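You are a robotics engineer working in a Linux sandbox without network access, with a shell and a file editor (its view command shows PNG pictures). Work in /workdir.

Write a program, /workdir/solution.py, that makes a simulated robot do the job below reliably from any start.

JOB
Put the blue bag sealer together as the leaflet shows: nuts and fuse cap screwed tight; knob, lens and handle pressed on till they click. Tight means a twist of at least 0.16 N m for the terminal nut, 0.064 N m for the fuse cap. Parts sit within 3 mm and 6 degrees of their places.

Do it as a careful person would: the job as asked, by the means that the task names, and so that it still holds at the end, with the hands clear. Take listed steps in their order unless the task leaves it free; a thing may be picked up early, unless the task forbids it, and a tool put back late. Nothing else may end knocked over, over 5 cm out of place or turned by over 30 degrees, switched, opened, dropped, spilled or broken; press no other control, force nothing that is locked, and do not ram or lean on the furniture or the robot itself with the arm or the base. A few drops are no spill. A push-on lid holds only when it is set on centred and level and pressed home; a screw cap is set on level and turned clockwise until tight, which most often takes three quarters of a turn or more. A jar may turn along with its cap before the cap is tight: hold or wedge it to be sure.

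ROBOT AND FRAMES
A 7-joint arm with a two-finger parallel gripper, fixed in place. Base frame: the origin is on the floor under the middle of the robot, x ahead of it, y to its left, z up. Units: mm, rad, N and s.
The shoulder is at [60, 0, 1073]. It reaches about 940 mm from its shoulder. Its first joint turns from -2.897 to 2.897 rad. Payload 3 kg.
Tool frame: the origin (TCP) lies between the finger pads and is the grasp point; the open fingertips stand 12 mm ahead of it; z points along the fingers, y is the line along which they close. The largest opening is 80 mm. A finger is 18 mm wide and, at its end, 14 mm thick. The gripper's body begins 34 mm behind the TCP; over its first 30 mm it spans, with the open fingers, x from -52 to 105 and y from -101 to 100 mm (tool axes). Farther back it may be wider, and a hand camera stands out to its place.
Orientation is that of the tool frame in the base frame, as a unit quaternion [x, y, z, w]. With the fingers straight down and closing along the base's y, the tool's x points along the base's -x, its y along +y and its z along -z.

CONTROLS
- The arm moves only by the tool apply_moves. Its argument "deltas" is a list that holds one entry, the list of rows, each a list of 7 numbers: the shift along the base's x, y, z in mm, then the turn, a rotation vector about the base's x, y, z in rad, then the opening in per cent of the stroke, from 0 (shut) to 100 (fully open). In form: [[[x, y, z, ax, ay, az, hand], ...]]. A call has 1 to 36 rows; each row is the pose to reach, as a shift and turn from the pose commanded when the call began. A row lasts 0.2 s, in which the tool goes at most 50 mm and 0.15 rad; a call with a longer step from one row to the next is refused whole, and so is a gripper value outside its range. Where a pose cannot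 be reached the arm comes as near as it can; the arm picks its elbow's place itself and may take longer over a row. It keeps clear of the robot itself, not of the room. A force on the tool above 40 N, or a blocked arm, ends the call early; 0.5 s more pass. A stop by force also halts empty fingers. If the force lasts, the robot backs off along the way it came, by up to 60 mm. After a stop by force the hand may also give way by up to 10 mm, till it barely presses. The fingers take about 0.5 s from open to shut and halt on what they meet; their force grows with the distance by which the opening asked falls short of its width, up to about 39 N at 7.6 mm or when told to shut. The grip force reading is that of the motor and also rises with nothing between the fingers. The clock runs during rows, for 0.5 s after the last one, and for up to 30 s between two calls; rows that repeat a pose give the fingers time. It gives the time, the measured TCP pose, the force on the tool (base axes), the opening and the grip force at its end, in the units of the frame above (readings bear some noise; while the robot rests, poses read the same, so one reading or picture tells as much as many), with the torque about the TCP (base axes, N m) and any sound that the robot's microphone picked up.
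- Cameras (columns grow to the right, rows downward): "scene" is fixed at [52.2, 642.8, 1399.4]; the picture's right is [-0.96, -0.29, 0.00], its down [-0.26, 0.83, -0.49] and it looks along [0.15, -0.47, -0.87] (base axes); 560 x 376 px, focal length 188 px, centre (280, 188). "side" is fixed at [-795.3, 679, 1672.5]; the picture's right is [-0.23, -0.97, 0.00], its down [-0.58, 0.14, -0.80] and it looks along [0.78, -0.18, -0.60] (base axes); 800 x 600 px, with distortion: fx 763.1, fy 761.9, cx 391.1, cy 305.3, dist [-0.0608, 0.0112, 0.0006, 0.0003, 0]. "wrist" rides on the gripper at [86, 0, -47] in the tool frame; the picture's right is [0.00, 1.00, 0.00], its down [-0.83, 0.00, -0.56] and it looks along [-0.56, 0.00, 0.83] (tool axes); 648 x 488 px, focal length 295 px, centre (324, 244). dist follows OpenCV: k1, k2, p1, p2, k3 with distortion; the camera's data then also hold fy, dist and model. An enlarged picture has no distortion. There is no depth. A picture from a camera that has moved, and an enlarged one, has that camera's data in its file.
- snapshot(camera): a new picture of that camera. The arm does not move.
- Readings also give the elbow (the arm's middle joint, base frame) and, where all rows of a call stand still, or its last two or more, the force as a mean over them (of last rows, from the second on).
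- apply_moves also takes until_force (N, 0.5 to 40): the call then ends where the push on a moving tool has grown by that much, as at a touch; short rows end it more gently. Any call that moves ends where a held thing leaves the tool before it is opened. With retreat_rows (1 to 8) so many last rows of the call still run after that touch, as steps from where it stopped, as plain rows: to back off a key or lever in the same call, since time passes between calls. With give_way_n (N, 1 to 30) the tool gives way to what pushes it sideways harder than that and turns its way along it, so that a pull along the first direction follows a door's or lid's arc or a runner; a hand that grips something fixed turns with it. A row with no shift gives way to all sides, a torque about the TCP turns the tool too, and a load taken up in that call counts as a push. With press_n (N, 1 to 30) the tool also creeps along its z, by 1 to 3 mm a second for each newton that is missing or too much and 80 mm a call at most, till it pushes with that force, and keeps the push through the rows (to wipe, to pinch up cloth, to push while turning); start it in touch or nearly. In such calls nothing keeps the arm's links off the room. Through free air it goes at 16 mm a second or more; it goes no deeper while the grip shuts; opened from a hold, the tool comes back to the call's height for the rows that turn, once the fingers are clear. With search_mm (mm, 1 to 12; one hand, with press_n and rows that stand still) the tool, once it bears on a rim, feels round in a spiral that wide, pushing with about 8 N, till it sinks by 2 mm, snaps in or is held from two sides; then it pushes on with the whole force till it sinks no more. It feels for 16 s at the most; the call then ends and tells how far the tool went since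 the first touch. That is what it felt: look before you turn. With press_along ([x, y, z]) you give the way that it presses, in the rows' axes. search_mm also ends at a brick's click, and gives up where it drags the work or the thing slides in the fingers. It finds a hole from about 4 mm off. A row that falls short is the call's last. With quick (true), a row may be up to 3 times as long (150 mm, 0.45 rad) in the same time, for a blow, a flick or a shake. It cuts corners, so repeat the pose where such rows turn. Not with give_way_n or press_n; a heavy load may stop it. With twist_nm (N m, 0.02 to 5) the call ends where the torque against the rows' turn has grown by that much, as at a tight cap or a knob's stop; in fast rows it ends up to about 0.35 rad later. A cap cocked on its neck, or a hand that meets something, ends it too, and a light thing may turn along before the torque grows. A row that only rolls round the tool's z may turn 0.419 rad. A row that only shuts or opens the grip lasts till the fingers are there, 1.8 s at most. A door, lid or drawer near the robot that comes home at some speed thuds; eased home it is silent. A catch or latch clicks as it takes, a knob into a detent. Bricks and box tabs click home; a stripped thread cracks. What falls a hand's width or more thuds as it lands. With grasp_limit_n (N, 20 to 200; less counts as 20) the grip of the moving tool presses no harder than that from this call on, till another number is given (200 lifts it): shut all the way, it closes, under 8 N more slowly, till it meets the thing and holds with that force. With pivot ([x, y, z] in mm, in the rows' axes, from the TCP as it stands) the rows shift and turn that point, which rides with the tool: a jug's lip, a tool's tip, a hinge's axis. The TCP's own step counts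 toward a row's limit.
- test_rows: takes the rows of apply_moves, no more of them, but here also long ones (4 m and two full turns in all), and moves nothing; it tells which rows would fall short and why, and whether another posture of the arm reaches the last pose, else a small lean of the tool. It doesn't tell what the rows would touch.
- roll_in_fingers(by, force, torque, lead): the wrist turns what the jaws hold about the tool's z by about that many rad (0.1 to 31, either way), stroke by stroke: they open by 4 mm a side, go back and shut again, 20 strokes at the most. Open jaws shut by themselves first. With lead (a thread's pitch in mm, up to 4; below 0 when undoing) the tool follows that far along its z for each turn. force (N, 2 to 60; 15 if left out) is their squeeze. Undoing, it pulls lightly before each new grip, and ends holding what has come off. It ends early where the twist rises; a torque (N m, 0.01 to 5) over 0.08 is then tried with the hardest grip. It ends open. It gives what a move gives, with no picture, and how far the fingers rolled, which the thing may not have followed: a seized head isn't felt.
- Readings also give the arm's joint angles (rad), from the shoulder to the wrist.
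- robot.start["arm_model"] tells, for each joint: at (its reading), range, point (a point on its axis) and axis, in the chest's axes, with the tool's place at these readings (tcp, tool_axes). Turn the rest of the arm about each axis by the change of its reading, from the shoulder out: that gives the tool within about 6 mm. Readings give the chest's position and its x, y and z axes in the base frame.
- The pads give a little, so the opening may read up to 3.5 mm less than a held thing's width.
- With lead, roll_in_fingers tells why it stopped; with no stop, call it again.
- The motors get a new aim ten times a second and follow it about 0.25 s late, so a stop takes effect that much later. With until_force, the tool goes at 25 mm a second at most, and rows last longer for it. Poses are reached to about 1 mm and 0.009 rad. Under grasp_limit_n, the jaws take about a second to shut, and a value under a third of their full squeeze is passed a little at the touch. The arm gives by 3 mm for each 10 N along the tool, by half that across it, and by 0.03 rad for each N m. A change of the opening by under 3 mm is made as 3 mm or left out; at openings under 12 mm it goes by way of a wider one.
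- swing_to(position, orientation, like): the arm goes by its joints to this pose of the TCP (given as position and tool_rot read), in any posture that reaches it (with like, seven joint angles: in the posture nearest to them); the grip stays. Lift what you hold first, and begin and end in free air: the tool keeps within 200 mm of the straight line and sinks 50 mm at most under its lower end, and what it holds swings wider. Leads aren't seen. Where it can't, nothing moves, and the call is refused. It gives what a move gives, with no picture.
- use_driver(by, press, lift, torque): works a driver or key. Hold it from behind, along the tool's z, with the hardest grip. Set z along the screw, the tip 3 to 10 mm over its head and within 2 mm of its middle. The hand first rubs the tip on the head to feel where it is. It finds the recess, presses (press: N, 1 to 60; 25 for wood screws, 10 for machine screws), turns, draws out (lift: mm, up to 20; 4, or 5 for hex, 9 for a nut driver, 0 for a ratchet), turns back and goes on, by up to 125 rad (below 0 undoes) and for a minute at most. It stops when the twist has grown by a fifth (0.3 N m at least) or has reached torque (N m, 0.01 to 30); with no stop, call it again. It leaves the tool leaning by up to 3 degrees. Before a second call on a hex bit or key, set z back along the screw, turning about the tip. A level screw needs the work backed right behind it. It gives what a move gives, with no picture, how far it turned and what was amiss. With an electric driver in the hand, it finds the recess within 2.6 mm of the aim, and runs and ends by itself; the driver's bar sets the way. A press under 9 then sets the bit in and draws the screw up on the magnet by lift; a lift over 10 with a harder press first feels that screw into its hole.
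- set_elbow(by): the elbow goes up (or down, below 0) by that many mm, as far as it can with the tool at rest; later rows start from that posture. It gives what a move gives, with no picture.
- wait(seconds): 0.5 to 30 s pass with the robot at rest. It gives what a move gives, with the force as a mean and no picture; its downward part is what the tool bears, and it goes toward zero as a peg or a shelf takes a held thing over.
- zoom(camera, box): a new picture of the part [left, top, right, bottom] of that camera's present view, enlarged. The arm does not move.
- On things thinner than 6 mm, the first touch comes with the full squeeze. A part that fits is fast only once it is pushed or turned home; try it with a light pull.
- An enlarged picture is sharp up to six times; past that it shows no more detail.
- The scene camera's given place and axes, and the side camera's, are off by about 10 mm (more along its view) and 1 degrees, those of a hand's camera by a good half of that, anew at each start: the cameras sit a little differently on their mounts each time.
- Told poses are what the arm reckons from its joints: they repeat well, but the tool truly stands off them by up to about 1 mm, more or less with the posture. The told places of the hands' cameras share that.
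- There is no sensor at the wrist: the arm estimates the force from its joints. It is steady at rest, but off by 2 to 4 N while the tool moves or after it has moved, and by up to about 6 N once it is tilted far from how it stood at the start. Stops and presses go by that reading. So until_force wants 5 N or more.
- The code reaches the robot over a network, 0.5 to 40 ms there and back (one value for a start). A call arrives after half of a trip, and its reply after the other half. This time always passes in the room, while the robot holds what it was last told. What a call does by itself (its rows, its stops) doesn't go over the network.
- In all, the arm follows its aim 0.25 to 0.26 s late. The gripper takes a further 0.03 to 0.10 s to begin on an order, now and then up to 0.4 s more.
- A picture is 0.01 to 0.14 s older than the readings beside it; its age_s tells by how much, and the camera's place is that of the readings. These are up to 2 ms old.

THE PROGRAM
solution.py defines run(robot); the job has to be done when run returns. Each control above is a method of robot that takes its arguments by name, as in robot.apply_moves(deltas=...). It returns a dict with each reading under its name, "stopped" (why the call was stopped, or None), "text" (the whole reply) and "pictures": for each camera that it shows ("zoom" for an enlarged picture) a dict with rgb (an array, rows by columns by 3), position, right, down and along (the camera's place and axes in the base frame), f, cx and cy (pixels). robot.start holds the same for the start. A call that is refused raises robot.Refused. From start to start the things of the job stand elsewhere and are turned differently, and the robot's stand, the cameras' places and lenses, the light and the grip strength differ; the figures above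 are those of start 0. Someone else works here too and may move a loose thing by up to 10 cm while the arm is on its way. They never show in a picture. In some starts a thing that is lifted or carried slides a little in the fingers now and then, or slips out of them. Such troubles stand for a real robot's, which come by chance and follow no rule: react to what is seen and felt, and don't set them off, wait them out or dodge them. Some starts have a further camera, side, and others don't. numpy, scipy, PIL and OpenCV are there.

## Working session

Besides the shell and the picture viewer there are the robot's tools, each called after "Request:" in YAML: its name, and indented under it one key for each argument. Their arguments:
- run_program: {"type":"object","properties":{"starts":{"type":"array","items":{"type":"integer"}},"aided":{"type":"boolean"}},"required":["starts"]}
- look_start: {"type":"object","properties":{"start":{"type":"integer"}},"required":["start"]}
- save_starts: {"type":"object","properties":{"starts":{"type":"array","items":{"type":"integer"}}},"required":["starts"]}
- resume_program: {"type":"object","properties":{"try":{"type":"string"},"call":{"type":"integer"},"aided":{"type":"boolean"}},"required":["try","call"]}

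Start 0 reads:
t: 0.0
position: [387.1, 137.0, 1060.4]
tool_rot: [0.0, 1.0, 0.0, 0.0]
wrist_force: [0.0, 0.0, 0.0]
ft_torque: [0.0, 0.0, 0.0]
width: 79.9
finger_force: 0.0
joint angles: [0.482, -0.599, -0.082, 2.672, -0.052, 1.068, 0.44]
elbow: [-35.0, -57.1, 1380.0]
chest position: [-0.0, -0.1, 1073.2]
chest axes: [[1.0, 0.0004, 0.0], [-0.0004, 1.0, 0.0], [0.0, 0.0, 1.0]]
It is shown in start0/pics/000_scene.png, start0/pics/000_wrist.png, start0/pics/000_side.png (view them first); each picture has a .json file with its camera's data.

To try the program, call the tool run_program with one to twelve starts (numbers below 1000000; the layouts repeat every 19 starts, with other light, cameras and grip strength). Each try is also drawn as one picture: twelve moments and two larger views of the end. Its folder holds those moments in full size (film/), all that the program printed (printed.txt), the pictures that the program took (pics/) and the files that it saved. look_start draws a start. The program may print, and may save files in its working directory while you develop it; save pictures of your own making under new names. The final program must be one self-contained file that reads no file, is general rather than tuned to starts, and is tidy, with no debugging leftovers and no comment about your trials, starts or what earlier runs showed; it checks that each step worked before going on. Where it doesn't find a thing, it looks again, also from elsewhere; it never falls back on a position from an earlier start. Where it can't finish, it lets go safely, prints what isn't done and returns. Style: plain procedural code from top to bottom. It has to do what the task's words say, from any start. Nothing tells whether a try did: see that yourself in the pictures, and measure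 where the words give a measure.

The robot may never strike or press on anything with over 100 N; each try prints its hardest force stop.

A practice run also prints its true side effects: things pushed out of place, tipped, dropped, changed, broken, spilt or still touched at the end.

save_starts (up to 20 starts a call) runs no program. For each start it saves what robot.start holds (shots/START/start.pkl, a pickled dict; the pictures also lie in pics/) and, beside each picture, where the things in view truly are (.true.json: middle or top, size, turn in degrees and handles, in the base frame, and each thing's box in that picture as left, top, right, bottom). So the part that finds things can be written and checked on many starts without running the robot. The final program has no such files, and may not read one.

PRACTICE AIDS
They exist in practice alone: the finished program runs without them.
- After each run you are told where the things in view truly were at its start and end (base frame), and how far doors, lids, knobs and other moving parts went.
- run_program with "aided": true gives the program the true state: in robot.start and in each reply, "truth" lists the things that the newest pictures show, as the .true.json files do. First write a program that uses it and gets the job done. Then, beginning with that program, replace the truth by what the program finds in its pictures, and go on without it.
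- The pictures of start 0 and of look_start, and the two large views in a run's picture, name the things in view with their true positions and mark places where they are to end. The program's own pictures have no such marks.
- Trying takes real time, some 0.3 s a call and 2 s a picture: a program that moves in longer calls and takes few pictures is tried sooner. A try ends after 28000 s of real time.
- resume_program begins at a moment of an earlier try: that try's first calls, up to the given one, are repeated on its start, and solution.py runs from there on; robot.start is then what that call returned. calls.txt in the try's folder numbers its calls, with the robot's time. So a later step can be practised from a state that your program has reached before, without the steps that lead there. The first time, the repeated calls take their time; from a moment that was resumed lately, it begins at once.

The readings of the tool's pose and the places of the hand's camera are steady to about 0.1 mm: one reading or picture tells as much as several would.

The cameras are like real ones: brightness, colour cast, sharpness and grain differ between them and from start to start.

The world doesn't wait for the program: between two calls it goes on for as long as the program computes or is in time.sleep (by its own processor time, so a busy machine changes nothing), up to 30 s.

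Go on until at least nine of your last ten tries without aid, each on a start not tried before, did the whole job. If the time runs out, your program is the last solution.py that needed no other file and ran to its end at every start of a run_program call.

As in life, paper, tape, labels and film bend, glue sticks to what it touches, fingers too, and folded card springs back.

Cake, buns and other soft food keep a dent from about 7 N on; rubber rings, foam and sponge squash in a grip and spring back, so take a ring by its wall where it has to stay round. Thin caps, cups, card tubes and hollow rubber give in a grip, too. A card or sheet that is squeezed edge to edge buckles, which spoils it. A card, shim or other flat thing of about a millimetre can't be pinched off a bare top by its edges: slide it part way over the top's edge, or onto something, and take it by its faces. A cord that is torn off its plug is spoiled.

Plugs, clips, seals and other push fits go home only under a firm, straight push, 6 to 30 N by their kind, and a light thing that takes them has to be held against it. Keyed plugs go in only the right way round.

```bash
cd /workdir; ls -laR . | head -50; cat start0/pics/*.json; nproc; free -g; python3 -c "import cv2, scipy, numpy; print(cv2.__version__, scipy.__version__, numpy.__version__)"
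```

```text
.:
total 16
drwxr-xr-x  4 agent agent 4096 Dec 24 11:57 .
drwxr-xr-x 22 root  root  4096 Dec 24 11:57 ..
drwxr-xr-x  2 agent agent 4096 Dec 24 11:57 pics
drwxr-xr-x  3 agent agent 4096 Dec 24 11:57 start0

./pics:
total 8
drwxr-xr-x 2 agent agent 4096 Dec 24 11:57 .
drwxr-xr-x 4 agent agent 4096 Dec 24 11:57 ..

./start0:
total 12
drwxr-xr-x 3 agent agent 4096 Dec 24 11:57 .
drwxr-xr-x 4 agent agent 4096 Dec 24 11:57 ..
drwxr-xr-x 2 agent agent 4096 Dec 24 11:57 pics

./start0/pics:
total 1628
drwxr-xr-x 2 agent agent   4096 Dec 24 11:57 .
drwxr-xr-x 3 agent agent   4096 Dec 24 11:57 ..
-rw-r--r-- 1 agent agent    196 Jan  1  1970 000_scene.json
-rw-r--r-- 1 agent agent 362410 Jan  1  1970 000_scene.png
-rw-r--r-- 1 agent agent    275 Jan  1  1970 000_side.json
-rw-r--r-- 1 agent agent 739619 Jan  1  1970 000_side.png
-rw-r--r-- 1 agent agent    194 Jan  1  1970 000_wrist.json
-rw-r--r-- 1 agent agent 538467 Jan  1  1970 000_wrist.png
{"position": [52.2, 642.8, 1399.4], "right": [-0.9559, -0.2936, 0.0], "down": [-0.2552, 0.8309, -0.4945], "along": [0.1452, -0.4727, -0.8692], "f": 187.7, "cx": 280.0, "cy": 188.0, "age_s": 0.097}{"position": [-795.3, 679.0, 1672.5], "right": [-0.229, -0.9734, 0.0], "down": [-0.5841, 0.1374, -0.7999], "along": [0.7787, -0.1832, -0.6001], "f": 763.1, "cx": 391.1, "cy": 305.3, "fy": 761.9, "dist": [-0.0608, 0.0112, 0.0006, 0.0003, 0], "model": "radial", "age_s": 0.078}{"position": [301.3, 137.1, 1108.4], "right": [-0.0011, 1.0, -0.0007], "down": [0.8273, 0.0013, 0.5616], "along": [0.5616, 0.0001, -0.8273], "f": 294.6, "cx": 324.0, "cy": 244.0, "age_s": 0.105}2
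               total        used        free      shared  buff/cache   available
Mem:               3           0           3           0           0           3
Swap:              0           0           0
4.12.0 1.16.1 2.3.5
```

View /workdir/start0/pics/000_scene.png

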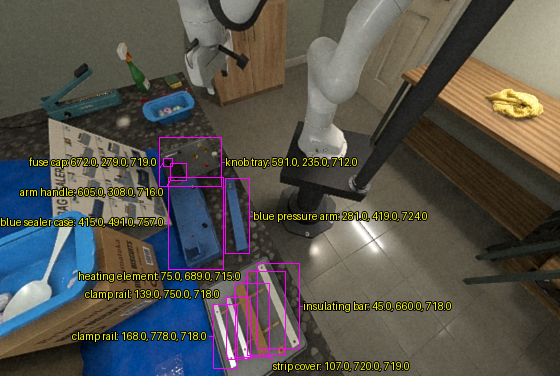

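View /workdir/start0/pics/000_wrist.png

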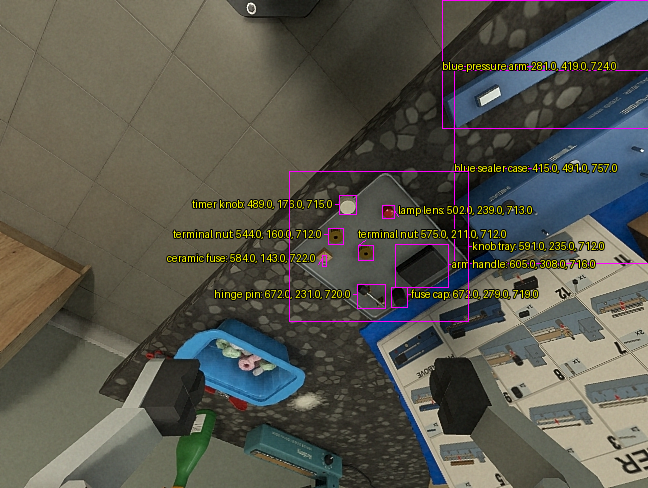

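View /workdir/start0/pics/000_side.png

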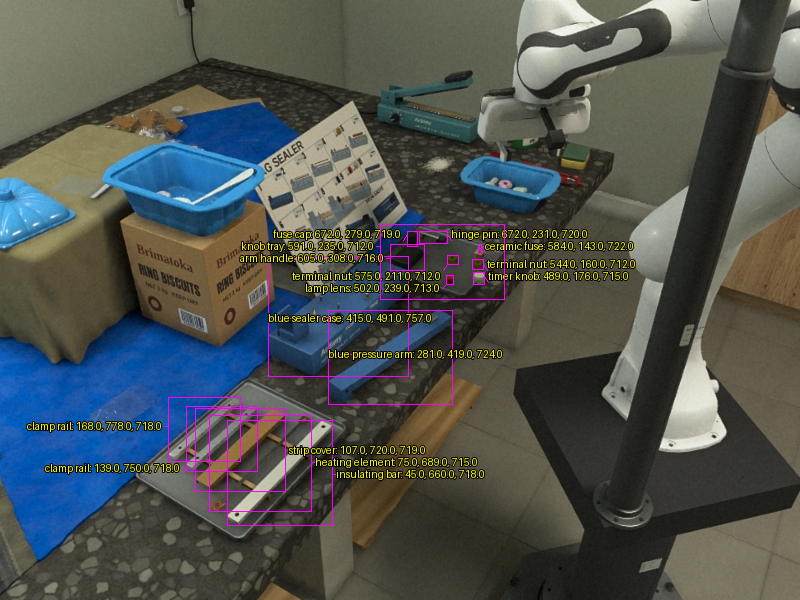

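Request:
save_starts:
  starts: [0,1,2,3,4,5,6,7,8,9,10,11,12,13,14,15,16,17,18]

```text
shots/0: start.pkl, pics/000_scene.true.json, pics/000_wrist.true.json, pics/000_side.true.json
shots/1: start.pkl, pics/000_scene.true.json, pics/000_wrist.true.json, pics/000_side.true.json
shots/2: start.pkl, pics/000_scene.true.json, pics/000_wrist.true.json, pics/000_side.true.json
shots/3: start.pkl, pics/000_scene.true.json, pics/000_wrist.true.json, pics/000_side.true.json
shots/4: start.pkl, pics/000_scene.true.json, pics/000_wrist.true.json, pics/000_side.true.json
shots/5: start.pkl, pics/000_scene.true.json, pics/000_wrist.true.json, pics/000_side.true.json
shots/6: start.pkl, pics/000_scene.true.json, pics/000_wrist.true.json, pics/000_side.true.json
shots/7: start.pkl, pics/000_scene.true.json, pics/000_wrist.true.json, pics/000_side.true.json
shots/8: start.pkl, pics/000_scene.true.json, pics/000_wrist.true.json, pics/000_side.true.json
shots/9: start.pkl, pics/000_scene.true.json, pics/000_wrist.true.json, pics/000_side.true.json
shots/10: start.pkl, pics/000_scene.true.json, pics/000_wrist.true.json, pics/000_side.true.json
shots/11: start.pkl, pics/000_scene.true.json, pics/000_wrist.true.json, pics/000_side.true.json
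shots/12: start.pkl, pics/000_scene.true.json, pics/000_wrist.true.json, pics/000_side.true.json
shots/13: start.pkl, pics/000_scene.true.json, pics/000_wrist.true.json, pics/000_side.true.json
shots/14: start.pkl, pics/000_scene.true.json, pics/000_wrist.true.json, pics/000_side.true.json
shots/15: start.pkl, pics/000_scene.true.json, pics/000_wrist.true.json, pics/000_side.true.json
shots/16: start.pkl, pics/000_scene.true.json, pics/000_wrist.true.json, pics/000_side.true.json
shots/17: start.pkl, pics/000_scene.true.json, pics/000_wrist.true.json, pics/000_side.true.json
shots/18: start.pkl, pics/000_scene.true.json, pics/000_wrist.true.json, pics/000_side.true.json
```

```bash
cd /workdir; ls -R shots/0; cat shots/0/pics/000_side.true.json; echo; python3 -c "
import pickle
s=pickle.load(open('shots/0/start.pkl','rb'))
for k,v in s.items():
    if k!='pictures': print(k, v)
for k,v in s['pictures'].items(): print(k,{a:(b if a!='rgb' else b.shape) for a,b in v.items()})
"
```

```text
shots/0:
pics
start.pkl

shots/0/pics:
000_scene.json
000_scene.png
000_scene.true.json
000_side.json
000_side.png
000_side.true.json
000_wrist.json
000_wrist.png
000_wrist.true.json
{"time_s": 0.0, "things": [{"name": "blue sealer case", "centre": [415.0, 491.0, 757.0], "size": [330.0, 105.0, 110.0], "yaw": -47.0, "tilt": 0, "foot_top_z": [702.0, 812.0], "box": [268, 256, 408, 376]}, {"name": "insulating bar", "centre": [45.0, 660.0, 718.0], "size": [240.0, 22.0, 8.0], "yaw": -46.0, "tilt": 0, "foot_top_z": [714.0, 722.0], "box": [227, 420, 332, 525]}, {"name": "heating element", "centre": [75.0, 689.0, 715.0], "size": [236.0, 16.0, 1.0], "yaw": -46.0, "tilt": 0, "foot_top_z": [714.0, 715.0], "box": [209, 415, 311, 511]}, {"name": "clamp rail", "centre": [139.0, 750.0, 718.0], "size":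 [160.0, 13.0, 9.0], "yaw": -46.0, "tilt": 0, "foot_top_z": [714.0, 723.0], "box": [186, 406, 257, 471]}, {"name": "clamp rail", "centre": [168.0, 778.0, 718.0], "size": [160.0, 13.0, 9.0], "yaw": -46.0, "tilt": 0, "foot_top_z": [714.0, 723.0], "box": [168, 397, 240, 461]}, {"name": "strip cover", "centre": [107.0, 720.0, 719.0], "size": [190.0, 28.0, 10.0], "yaw": -46.0, "tilt": 0, "foot_top_z": [714.0, 724.0], "box": [195, 408, 285, 491]}, {"name": "ceramic fuse", "centre": [584.0, 143.0, 722.0], "size": [6.0, 6.0, 32.0], "yaw": -45.0, "tilt": 0, "foot_top_z": [706.0, 738.0], "box": [478, 244, 481, 253]}, {"name": "blue pressure arm", "centre": [281.0, 419.0, 724.0], "size": [300.0, 36.0, 45.0], "yaw": -58.0, "tilt": 0, "foot_top_z": [702.0, 747.0], "box": [328, 310, 452, 404]}, {"name": "hinge pin", "centre": [672.0, 231.0, 720.0], "size": [16.0, 16.0, 71.0], "yaw": -45.0, "tilt": 90, "foot_top_z": [710.0, 730.0], "box": [419, 231, 447, 243]}, {"name": "terminal nut", "centre": [575.0, 211.0, 712.0], "size": [23.0, 22.0, 13.0], "yaw": 85.0, "tilt": 0, "foot_top_z": [706.0, 719.0], "box": [447, 255, 458, 264]}, {"name": "terminal nut", "centre": [544.0, 160.0, 712.0], "size": [23.0, 22.0, 13.0], "yaw": -108.0, "tilt": 0, "foot_top_z": [706.0, 719.0], "box": [472, 259, 483, 269]}, {"name": "fuse cap", "centre": [672.0, 279.0, 719.0], "size": [23.0, 23.0, 27.0], "yaw": -53.0, "tilt": 0, "foot_top_z": [706.0, 733.0], "box": [407, 231, 417, 246]}, {"name": "timer knob", "centre": [489.0, 176.0, 715.0], "size": [25.0, 25.0, 17.0], "yaw": -154.0, "tilt": 0, "foot_top_z": [707.0, 724.0], "box": [473, 272, 484, 284]}, {"name": "lamp lens", "centre": [502.0, 239.0, 713.0], "size": [17.0, 17.0, 15.0], "yaw": 150.0, "tilt": 0, "foot_top_z": [706.0, 721.0], "box": [446, 275, 453,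 284]}, {"name": "arm handle", "centre": [605.0, 308.0, 716.0], "size": [72.0, 46.0, 20.0], "yaw": -45.0, "tilt": 0, "foot_top_z": [706.0, 725.0], "box": [390, 244, 424, 270]}, {"name": "knob tray", "centre": [591.0, 235.0, 712.0], "size": [210.0, 230.0, 20.0], "yaw": -45.0, "tilt": 0, "foot_top_z": [702.0, 722.0], "box": [380, 224, 504, 299]}]}
stopped None
text t: 0.0
position: [387.1, 137.0, 1060.4]
tool_rot: [0.0, 1.0, 0.0, 0.0]
wrist_force: [0.0, 0.0, 0.0]
ft_torque: [0.0, 0.0, 0.0]
width: 79.9
finger_force: 0.0
joint angles: [0.482, -0.599, -0.082, 2.672, -0.052, 1.068, 0.44]
elbow: [-35.0, -57.1, 1380.0]
chest position: [-0.0, -0.1, 1073.2]
chest axes: [[1.0, 0.0004, 0.0], [-0.0004, 1.0, 0.0], [0.0, 0.0, 1.0]]
t 0.0
position [387.1, 137.0, 1060.4]
tool_rot [0.0, 1.0, 0.0, 0.0]
wrist_force [0.0, 0.0, 0.0]
ft_torque [0.0, 0.0, 0.0]
width 79.9
finger_force 0.0
joint angles [0.482, -0.599, -0.082, 2.672, -0.052, 1.068, 0.44]
elbow [-35.0, -57.1, 1380.0]
chest position [-0.0, -0.1, 1073.2]
chest axes [[1.0, 0.0004, 0.0], [-0.0004, 1.0, 0.0], [0.0, 0.0, 1.0]]
arm_model {'at': [0.48206, -0.599, -0.08133, 2.6714, -0.05201, 1.06832, 0.43965], 'range': [[-2.86234, 2.86234], [-1.72788, 1.72788], [-2.86234, 2.86234], [0.10472, 3.03687], [-2.86234, 2.86234], [-0.57596, 3.12414], [-3.64774, 2.07694]], 'point': [[60.0, 0.0, 0.0], [60.0, 0.0, 0.0], [-97.9, -82.6, 261.0], [-34.6, -57.1, 307.3], [307.6, 99.3, 194.6], [307.6, 99.3, 194.6], [387.2, 136.8, 87.6]], 'axis': [[0.0, 0.0, 1.0], [-0.4636, 0.8861, 0.0], [-0.4996, -0.2614, 0.8259], [-0.4026, 0.9142, 0.0458], [0.7929, 0.3733, -0.4816], [-0.4258, 0.9048, 0.0003], [-0.0002, 0.0002, -1.0]], 'slides': [False, False, False, False, False, False, False], 'tcp': [387.2, 136.8, -12.4], 'tool_axes': [[-1.0, -0.0002, 0.0002], [-0.0002, 1.0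, 0.0002], [-0.0002, 0.0002, -1.0]]}
scene {'position': array([  52.2,  642.8, 1399.4]), 'right': array([-0.9559, -0.2936,  0.    ]), 'down': array([-0.2552,  0.8309, -0.4945]), 'along': array([ 0.1452, -0.4727, -0.8692]), 'f': 187.7, 'cx': 280.0, 'cy': 188.0, 'age_s': 0.097, 'rgb': (376, 560, 3)}
wrist {'position': array([ 301.3,  137.1, 1108.4]), 'right': array([-1.1e-03,  1.0e+00, -7.0e-04]), 'down': array([0.8273, 0.0013, 0.5616]), 'along': array([ 5.616e-01,  1.000e-04, -8.273e-01]), 'f': 294.6, 'cx': 324.0, 'cy': 244.0, 'age_s': 0.105, 'rgb': (488, 648, 3)}
side {'position': array([-795.3,  679. , 1672.5]), 'right': array([-0.229 , -0.9734,  0.    ]), 'down': array([-0.5841,  0.1374, -0.7999]), 'along': array([ 0.7787, -0.1832, -0.6001]), 'f': 763.1, 'cx': 391.1, 'cy': 305.3, 'fy': 761.9, 'dist': array([-0.0608,  0.0112,  0.0006,  0.0003,  0.    ]), 'model': 'radial', 'age_s': 0.078, 'rgb': (600, 800, 3)}
```

```bash
cd /workdir; cat > summ.py <<'E'
import json,pickle,glob,numpy as np
for i in range(19):
    s=pickle.load(open(f'shots/{i}/start.pkl','rb'))
    th={}
    for c in ['wrist','scene','side']:
        try: d=json.load(open(f'shots/{i}/pics/000_{c}.true.json'))
        except: continue
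        for t in d['things']:
            th[(t['name'],tuple(t['centre']))]=t
    print('==',i,s['position'],s['tool_rot'],s['chest position'],list(s['pictures']), len(th))
    for k,t in th.items():
        if t['name'] in('blue sealer case','blue pressure arm','knob tray','insulating bar'): print('   ',t['name'],t['centre'],t['size'],t['yaw'],t['foot_top_z'])
E
python3 summ.py
python3 -c "
from PIL import Image
ims=[Image.open(f'/workdir/shots/{i}/pics/000_side.png').resize((500,375)) for i in range(12)]
M=Image.new('RGB',(2000,1125))
for i,m in enumerate(ims): M.paste(m,((i%4)*500,(i//4)*375))
M.save('/tmp/m.png')"
```

```text
== 0 [387.1, 137.0, 1060.4] [0.0, 1.0, 0.0, 0.0] [-0.0, -0.1, 1073.2] ['scene', 'wrist', 'side'] 16
    blue sealer case [415.0, 491.0, 757.0] [330.0, 105.0, 110.0] -47.0 [702.0, 812.0]
    insulating bar [45.0, 660.0, 718.0] [240.0, 22.0, 8.0] -46.0 [714.0, 722.0]
    blue pressure arm [281.0, 419.0, 724.0] [300.0, 36.0, 45.0] -58.0 [702.0, 747.0]
    knob tray [591.0, 235.0, 712.0] [210.0, 230.0, 20.0] -45.0 [702.0, 722.0]
== 1 [313.1, 462.2, 1065.9] [-0.001, 1.0, 0.0, 0.0] [0.0, 0.1, 1073.0] ['scene', 'wrist', 'side'] 16
    blue sealer case [519.0, 445.0, 757.0] [330.0, 105.0, 110.0] -45.0 [702.0, 812.0]
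    insulating bar [171.0, 577.0, 718.0] [240.0, 22.0, 8.0] -49.0 [714.0, 722.0]
    blue pressure arm [429.0, 342.0, 724.0] [300.0, 36.0, 45.0] -48.0 [702.0, 747.0]
== 2 [406.1, 135.3, 967.5] [0.0, 1.0, 0.0, 0.0] [-0.1, 0.0, 1072.9] ['scene', 'wrist', 'side'] 16
    blue sealer case [486.0, 357.0, 757.0] [330.0, 105.0, 110.0] -44.0 [702.0, 812.0]
    insulating bar [127.0, 502.0, 718.0] [240.0, 22.0, 8.0] -49.0 [714.0, 722.0]
    blue pressure arm [407.0, 260.0, 724.0] [300.0, 36.0, 45.0] -54.0 [702.0, 747.0]
    knob tray [672.0, 75.0, 712.0] [210.0, 230.0, 20.0] -45.0 [702.0, 722.0]
== 3 [273.8, 402.1, 982.1] [0.0, 1.0, 0.0, 0.0] [0.0, 0.1, 1072.9] ['scene', 'wrist', 'side'] 15
    blue sealer case [489.0, 492.0, 757.0] [330.0, 105.0, 110.0] -46.0 [702.0, 812.0]
    insulating bar [129.0, 640.0, 718.0] [240.0, 22.0, 8.0] -44.0 [714.0, 722.0]
    blue pressure arm [360.0, 430.0, 724.0] [300.0, 36.0, 45.0] -52.0 [702.0, 747.0]
== 4 [352.9, 434.5, 1044.9] [0.0, 1.0, 0.0, 0.0] [0.1, -0.1, 1073.1] ['scene', 'wrist', 'side'] 16
    blue sealer case [511.0, 451.0, 757.0] [330.0, 105.0, 110.0] -39.0 [702.0, 812.0]
    insulating bar [169.0, 574.0, 718.0] [240.0, 22.0, 8.0] -44.0 [714.0, 722.0]
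    blue pressure arm [429.0, 349.0, 724.0] [300.0, 36.0, 45.0] -45.0 [702.0, 747.0]
== 5 [484.7, 9.8, 971.9] [0.0, 1.0, 0.0, -0.001] [-0.3, -0.1, 1072.9] ['scene', 'wrist', 'side'] 16
    blue sealer case [506.0, 383.0, 757.0] [330.0, 105.0, 110.0] -47.0 [702.0, 812.0]
    insulating bar [181.0, 513.0, 718.0] [240.0, 22.0, 8.0] -45.0 [714.0, 722.0]
    blue pressure arm [397.0, 290.0, 724.0] [300.0, 36.0, 45.0] -39.0 [702.0, 747.0]
    knob tray [679.0, 121.0, 712.0] [210.0, 230.0, 20.0] -50.0 [702.0, 722.0]
== 6 [385.3, 165.4, 1025.4] [-0.001, 1.0, 0.0, 0.0] [0.2, 0.1, 1072.9] ['scene', 'wrist', 'side'] 16
    blue sealer case [436.0, 500.0, 757.0] [330.0, 105.0, 110.0] -46.0 [702.0, 812.0]
    insulating bar [88.0, 685.0, 718.0] [240.0, 22.0, 8.0] -43.0 [714.0, 722.0]
    blue pressure arm [370.0, 412.0, 724.0] [300.0, 36.0, 45.0] -43.0 [702.0, 747.0]
    knob tray [628.0, 254.0, 712.0] [210.0, 230.0, 20.0] -39.0 [702.0, 722.0]
== 7 [421.9, 69.8, 979.4] [-0.001, 1.0, 0.0, 0.0] [0.0, 0.1, 1073.0] ['scene', 'wrist', 'side'] 16
    blue sealer case [455.0, 535.0, 757.0] [330.0, 105.0, 110.0] -45.0 [702.0, 812.0]
    insulating bar [82.0, 671.0, 718.0] [240.0, 22.0, 8.0] -49.0 [714.0, 722.0]
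    blue pressure arm [388.0, 401.0, 724.0] [300.0, 36.0, 45.0] -36.0 [702.0, 747.0]
    knob tray [649.0, 230.0, 712.0] [210.0, 230.0, 20.0] -43.0 [702.0, 722.0]
== 8 [28.8, 461.9, 994.2] [0.0, 1.0, -0.001, 0.0] [-0.1, 0.0, 1073.0] ['scene', 'wrist', 'side'] 15
    blue sealer case [440.0, 516.0, 757.0] [330.0, 105.0, 110.0] -43.0 [702.0, 812.0]
    insulating bar [106.0, 653.0, 718.0] [240.0, 22.0, 8.0] -40.0 [714.0, 722.0]
    blue pressure arm [369.0, 407.0, 724.0] [300.0, 36.0, 45.0] -38.0 [702.0, 747.0]
== 9 [397.7, 140.3, 995.1] [0.0, 1.0, 0.0, -0.001] [0.0, 0.1, 1073.0] ['scene', 'wrist', 'side'] 16
    blue sealer case [485.0, 487.0, 757.0] [330.0, 105.0, 110.0] -44.0 [702.0, 812.0]
    insulating bar [124.0, 639.0, 718.0] [240.0, 22.0, 8.0] -47.0 [714.0, 722.0]
    blue pressure arm [381.0, 401.0, 724.0] [300.0, 36.0, 45.0] -56.0 [702.0, 747.0]
    knob tray [654.0, 230.0, 712.0] [210.0, 230.0, 20.0] -45.0 [702.0, 722.0]
== 10 [392.0, 399.8, 987.3] [0.0, 1.0, 0.0, 0.0] [0.0, 0.0, 1073.1] ['scene', 'wrist', 'side'] 16
    blue sealer case [412.0, 410.0, 757.0] [330.0, 105.0, 110.0] -45.0 [702.0, 812.0]
    insulating bar [85.0, 552.0, 718.0] [240.0, 22.0, 8.0] -45.0 [714.0, 722.0]
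    blue pressure arm [297.0, 313.0, 724.0] [300.0, 36.0, 45.0] 119.0 [702.0, 747.0]
== 11 [372.0, 415.4, 978.0] [0.001, 1.0, 0.001, 0.0] [0.1, 0.2, 1073.0] ['scene', 'wrist', 'side'] 16
    blue sealer case [389.0, 399.0, 757.0] [330.0, 105.0, 110.0] -41.0 [702.0, 812.0]
    insulating bar [65.0, 555.0, 718.0] [240.0, 22.0, 8.0] -38.0 [714.0, 722.0]
    blue pressure arm [319.0, 302.0, 724.0] [300.0, 36.0, 45.0] -42.0 [702.0, 747.0]
== 12 [519.3, -77.2, 1013.2] [0.0, 1.0, 0.0, 0.0] [-0.1, 0.1, 1073.0] ['scene', 'wrist', 'side'] 16
    blue sealer case [483.0, 497.0, 757.0] [330.0, 105.0, 110.0] -48.0 [702.0, 813.0]
    insulating bar [132.0, 641.0, 718.0] [240.0, 22.0, 8.0] -47.0 [714.0, 722.0]
    blue pressure arm [416.0, 407.0, 724.0] [300.0, 36.0, 45.0] 137.0 [702.0, 747.0]
== 13 [488.6, 43.1, 972.5] [-0.001, 1.0, 0.0, 0.001] [0.0, -0.0, 1072.9] ['scene', 'wrist', 'side'] 16
    blue sealer case [417.0, 418.0, 757.0] [330.0, 105.0, 110.0] -43.0 [702.0, 812.0]
    insulating bar [70.0, 543.0, 718.0] [240.0, 22.0, 8.0] -48.0 [714.0, 722.0]
    blue pressure arm [347.0, 319.0, 724.0] [300.0, 36.0, 45.0] 126.0 [702.0, 747.0]
    knob tray [594.0, 141.0, 712.0] [210.0, 230.0, 20.0] -50.0 [702.0, 722.0]
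== 14 [429.5, 274.9, 977.3] [0.0, 1.0, 0.0, 0.0] [-0.1, -0.0, 1073.1] ['scene', 'wrist', 'side'] 16
    blue sealer case [499.0, 491.0, 757.0] [330.0, 105.0, 110.0] -46.0 [702.0, 812.0]
    insulating bar [142.0, 664.0, 718.0] [240.0, 22.0, 8.0] -45.0 [714.0, 722.0]
    blue pressure arm [398.0, 423.0, 724.0] [300.0, 36.0, 45.0] -39.0 [702.0, 747.0]
    knob tray [707.0, 254.0, 712.0] [210.0, 230.0, 20.0] -42.0 [702.0, 722.0]
== 15 [82.5, 400.8, 1064.6] [0.001, 1.0, 0.0, 0.0] [0.1, 0.1, 1073.1] ['scene', 'wrist', 'side'] 14
    blue sealer case [393.0, 467.0, 757.0] [330.0, 105.0, 110.0] -51.0 [702.0, 812.0]
    insulating bar [61.0, 637.0, 718.0] [240.0, 22.0, 8.0] -48.0 [714.0, 722.0]
    blue pressure arm [278.0, 401.0, 724.0] [300.0, 36.0, 45.0] -41.0 [702.0, 747.0]
== 16 [534.9, 81.9, 998.0] [0.002, 1.0, 0.0, -0.001] [0.0, -0.1, 1073.0] ['scene', 'wrist', 'side'] 15
    blue sealer case [736.0, 37.0, 757.0] [330.0, 105.0, 110.0] -91.0 [702.0, 812.0]
    insulating bar [589.0, 418.0, 718.0] [240.0, 22.0, 8.0] -97.0 [714.0, 722.0]
    blue pressure arm [589.0, 73.0, 724.0] [300.0, 36.0, 45.0] -92.0 [702.0, 747.0]
== 17 [439.6, -140.1, 1074.2] [0.0, 1.0, 0.0, 0.0] [-0.1, 0.0, 1073.0] ['scene', 'wrist', 'side'] 15
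    blue sealer case [529.0, 317.0, 757.0] [330.0, 105.0, 110.0] -46.0 [702.0, 812.0]
    insulating bar [141.0, 471.0, 718.0] [240.0, 22.0, 8.0] -50.0 [714.0, 722.0]
    blue pressure arm [405.0, 238.0, 724.0] [300.0, 36.0, 45.0] -37.0 [702.0, 747.0]
== 18 [437.0, -304.1, 966.5] [0.0, 1.0, 0.0, 0.0] [-0.0, -0.1, 1073.2] ['scene', 'wrist', 'side'] 16
    blue sealer case [528.0, -160.0, 757.0] [330.0, 105.0, 110.0] -89.0 [702.0, 812.0]
    insulating bar [383.0, 239.0, 718.0] [240.0, 22.0, 8.0] -95.0 [714.0, 722.0]
    blue pressure arm [416.0, -112.0, 724.0] [300.0, 36.0, 45.0] -96.0 [702.0, 747.0]
    knob tray [460.0, -495.0, 712.0] [210.0, 230.0, 20.0] -87.0 [702.0, 722.0]
```

View /tmp/m.png

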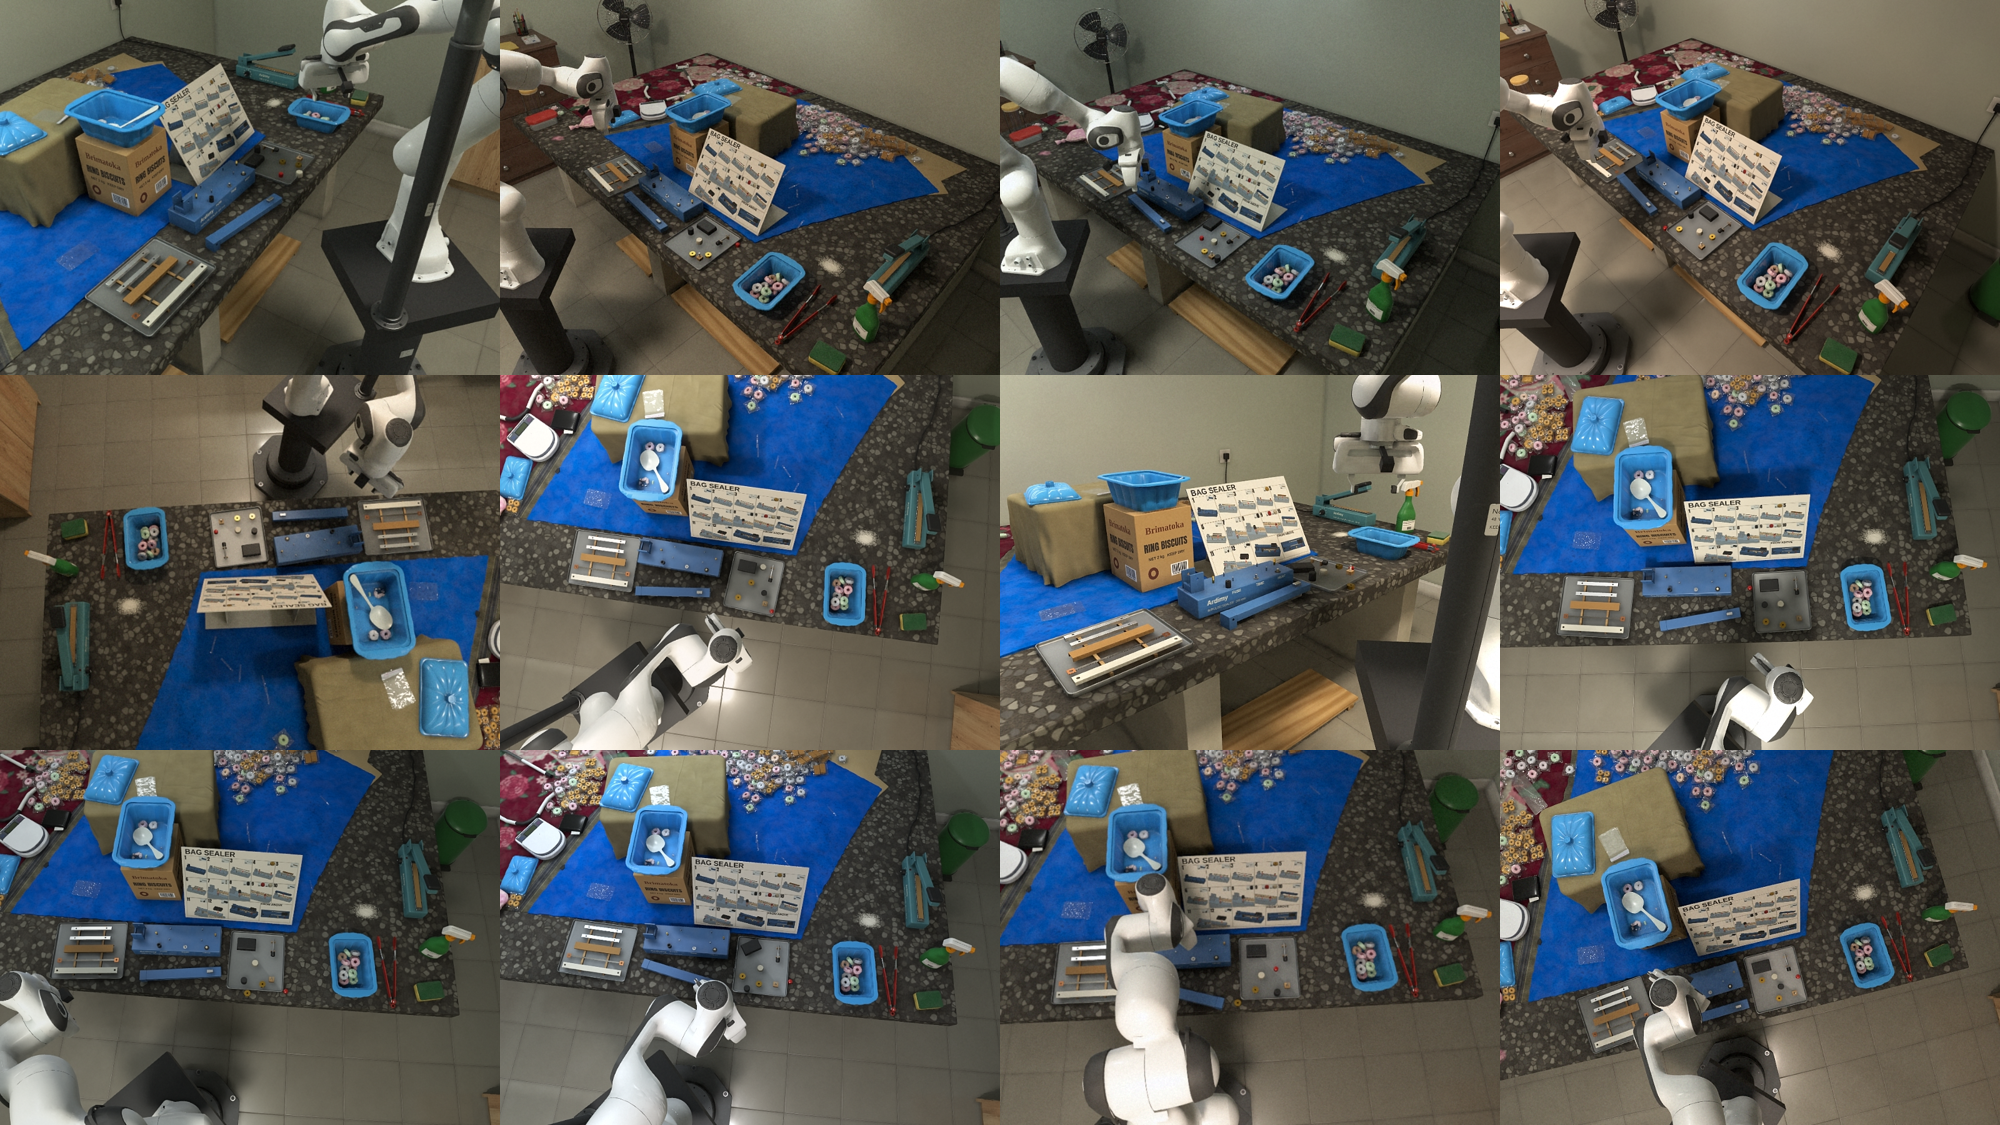

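```bash
cd /workdir; cat > solution.py <<'E'
import numpy as np
from PIL import Image
def run(robot):
    def z(cam,box,name):
        r=robot.zoom(camera=cam,box=box)
        p=r['pictures']['zoom']
        print(name,p['rgb'].shape,{k:v for k,v in p.items() if k!='rgb'}, r['text'])
        Image.fromarray(p['rgb']).save(name+'.png')
    z('side',[290,150,500,330],'leaf_all')
    z('side',[295,165,400,245],'leaf_a')
    z('side',[385,155,490,235],'leaf_b')
    z('side',[300,230,405,310],'leaf_c')
    z('side',[390,225,495,305],'leaf_d')
    z('side',[270,280,460,410],'case')
    z('side',[40,370,310,520],'strips')
    print([m for m in dir(robot)])
E
```

```text
(no output)
```

Request:
run_program:
  starts: [6]
  aided: true

```text
start 6: the program ran to its end; ended at 2 s after 7 calls; force stops 0; side effects: none; picture: runs/002_start6/film.png
truly, at the start (base frame, mm): blue sealer case middle [436.0, 500.0, 757.0], turned -46.0 degrees; insulating bar middle [88.0, 685.0, 718.0], turned -43.0 degrees; heating element middle [117.0, 715.0, 715.0], turned -43.0 degrees; clamp rail middle [177.0, 779.0, 718.0], turned -43.0 degrees; clamp rail middle [204.0, 808.0, 718.0], turned -43.0 degrees; strip cover middle [147.0, 747.0, 719.0], turned -43.0 degrees; ceramic fuse middle [631.0, 162.0, 722.0], turned -39.0 degrees; blue pressure arm middle [370.0, 412.0, 724.0], turned -43.0 degrees; hinge pin middle [709.0, 259.0, 720.0], turned -39.0 degrees; terminal nut middle [677.0, 192.0, 712.0], turned 92.0 degrees; terminal nut middle [520.0, 176.0, 708.0], turned -96.0 degrees; fuse cap middle [570.0, 286.0, 719.0], turned -39.0 degrees; timer knob middle [617.0, 248.0, 714.0], turned -39.0 degrees; lamp lens middle [660.0, 155.0, 713.0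], turned 37.0 degrees; arm handle middle [651.0, 314.0, 716.0], turned 103.0 degrees; knob tray middle [628.0, 254.0, 712.0], turned -39.0 degrees
truly, at the end (base frame, mm): blue sealer case middle [436.0, 500.0, 757.0], turned -46.0 degrees; insulating bar middle [88.0, 685.0, 718.0], turned -43.0 degrees; heating element middle [117.0, 715.0, 715.0], turned -43.0 degrees; clamp rail middle [177.0, 779.0, 718.0], turned -43.0 degrees; clamp rail middle [204.0, 808.0, 718.0], turned -43.0 degrees; strip cover middle [147.0, 747.0, 719.0], turned -43.0 degrees; ceramic fuse middle [631.0, 162.0, 722.0], turned -39.0 degrees; blue pressure arm middle [370.0, 412.0, 724.0], turned -43.0 degrees; hinge pin middle [709.0, 259.0, 720.0], turned -39.0 degrees; terminal nut middle [677.0, 192.0, 712.0], turned 92.0 degrees; terminal nut middle [520.0, 176.0, 708.0], turned -96.0 degrees; fuse cap middle [570.0, 286.0, 719.0], turned -39.0 degrees; timer knob middle [617.0, 248.0, 714.0], turned -39.0 degrees; lamp lens middle [660.0, 155.0, 713.0], turned 37.0 degrees; arm handle middle [651.0, 314.0, 716.0], turned 103.0 degrees; knob tray middle [628.0, 254.0, 712.0], turned -39.0 degrees
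ight': array([ 0.0883, -0.9961,  0.    ]), 'down': array([-0.3639, -0.0323, -0.9309]), 'along': array([ 0.9272,  0.0822, -0.3653]), 'f': 2146.2, 'cx': 386.9, 'cy': 519.3, 'age_s': 0.018} 3.32 times; it has an f, cx and cy of its own
leaf_a (602, 800, 3) {'position': array([-596.3,  375.9, 1190. ]), 'right': array([ 0.0883, -0.9961,  0.    ]), 'down': array([-0.3639, -0.0323, -0.9309]), 'along': array([ 0.9272,  0.0822, -0.3653]), 'f': 4817.0, 'cx': 726.4, 'cy': 1052.2, 'age_s': 0.031} 7.45 times; it has an f, cx and cy of its own
leaf_b (602, 800, 3) {'position': array([-596.3,  375.9, 1190. ]), 'right': array([ 0.0883, -0.9961,  0.    ]), 'down': array([-0.3639, -0.0323, -0.9309]), 'along': array([ 0.9272,  0.0822, -0.3653]), 'f': 4812.0, 'cx': 52.9, 'cy': 1126.5, 'age_s': 0.05} 7.45 times; it has an f, cx and cy of its own
leaf_c (602, 800, 3) {'position': array([-596.3,  375.9, 1190. ]), 'right': array([ 0.0883, -0.9961,  0.    ]), 'down': array([-0.3639, -0.0323, -0.9309]), 'along': array([ 0.9272,  0.0822, -0.3653]), 'f': 4842.6, 'cx': 689.9, 'cy': 566.5, 'age_s': 0.026} 7.49 times; it has an f, cx and cy of its own
leaf_d (602, 800, 3) {'position': array([-596.3,  375.9, 1190. ]), 'right': array([ 0.0883, -0.9961,  0.    ]), 'down': array([-0.3639, -0.0323, -0.9309]), 'along': array([ 0.9272,  0.0822, -0.3653]), 'f': 4842.6, 'cx': 13.7, 'cy': 604.1, 'age_s': 0.035} 7.49 times; it has an f, cx and cy of its own
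case (602, 800, 3) {'position': array([-596.3,  375.9, 1190. ]), 'right': array([ 0.0883, -0.9961,  0.    ]), 'down': array([-0.3639, -0.0323, -0.9309]), 'along': array([ 0.9272,  0.0822, -0.3653]), 'f': 2712.6, 'cx': 510.1, 'cy': 133.3, 'age_s': 0.044} 4.20 times; it has an f, cx and cy of its own
strips (602, 800, 3) {'position': array([-596.3,  375.9, 1190. ]), 'right': array([ 0.0883, -0.9961,  0.    ]), 'down': array([-0.3639, -0.0323, -0.9309]), 'along': array([ 0.9272,  0.0822, -0.3653]), 'f': 1856.2, 'cx': 1033.2, 'cy': -108.6, 'age_s': 0.02} 2.87 times; it has an f, cx and cy of its own
['Refused', '__class__', '__delattr__', '__dict__', '__dir__', '__doc__', '__eq__', '__firstlineno__', '__format__', '__ge__', '__getattr__', '__getattribute__', '__getstate__', '__gt__', '__hash__', '__init__', '__init_subclass__', '__le__', '__lt__', '__module__', '__ne__', '__new__', '__reduce__', '__reduce_ex__', '__repr__', '__setattr__', '__sizeof__', '__static_attributes__', '__str__', '__subclasshook__', '__weakref__', '_answer', '_n', 'start']
```

```bash
cd /workdir; ls -R runs/002_start6; cat runs/002_start6/calls.txt
```

```text
runs/002_start6:
calls.txt
case.png
film
film.png
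leaf_a.png
leaf_all.png
leaf_b.png
leaf_c.png
leaf_d.png
pics
printed.txt
solution.py
strips.png

runs/002_start6/film:
00_0s.png
01_0s.png
02_0s.png
03_0s.png
04_0s.png
05_0s.png
06_2s.png
07_2s.png
08_2s.png
09_2s.png
10_2s.png
11_2s.png

runs/002_start6/pics:
000_scene.json
000_scene.png
000_side.json
000_side.png
000_wrist.json
000_wrist.png
001_zoom.json
001_zoom.png
002_zoom.json
002_zoom.png
003_zoom.json
003_zoom.png
004_zoom.json
004_zoom.png
005_zoom.json
005_zoom.png
006_zoom.json
006_zoom.png
007_zoom.json
007_zoom.png
1 0.1 s zoom
2 0.3 s zoom
3 0.7 s zoom
4 1.0 s zoom
5 1.3 s zoom
6 1.6 s zoom
7 1.9 s zoom
```

View /workdir/runs/002_start6/leaf_all.png

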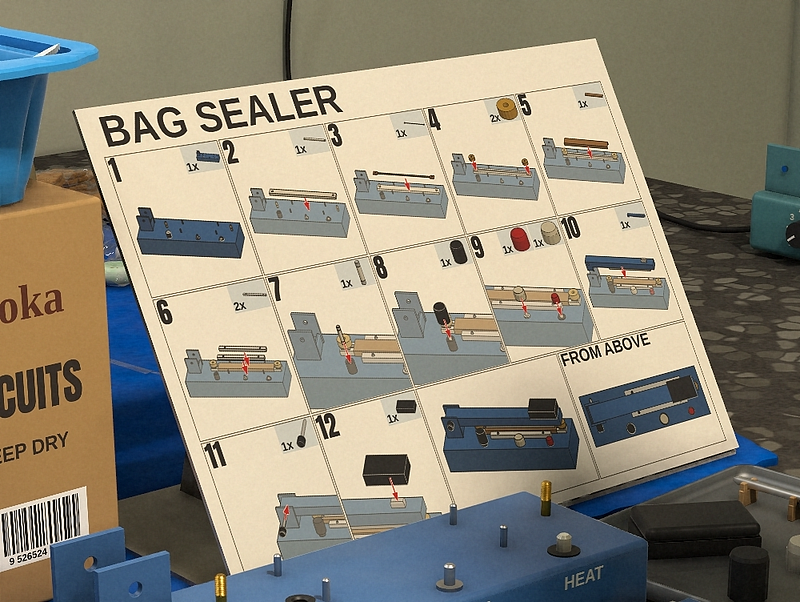

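View /workdir/runs/002_start6/case.png

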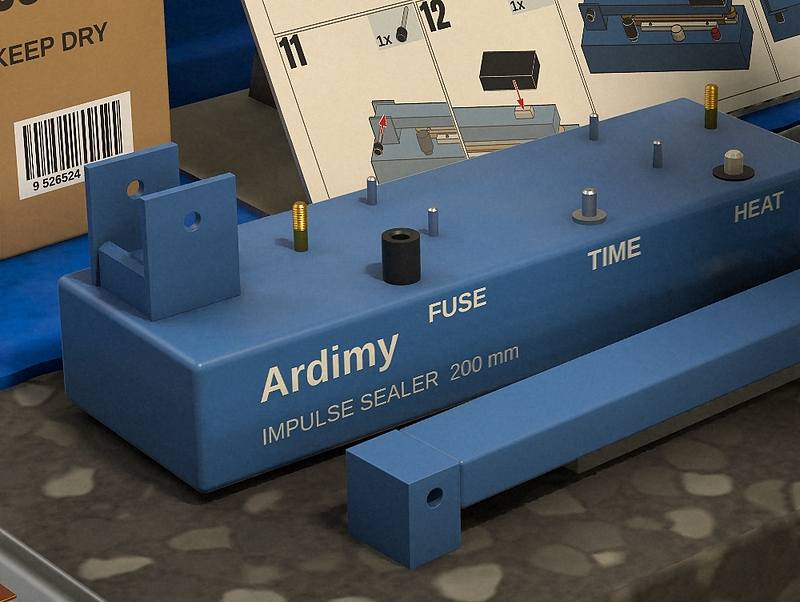

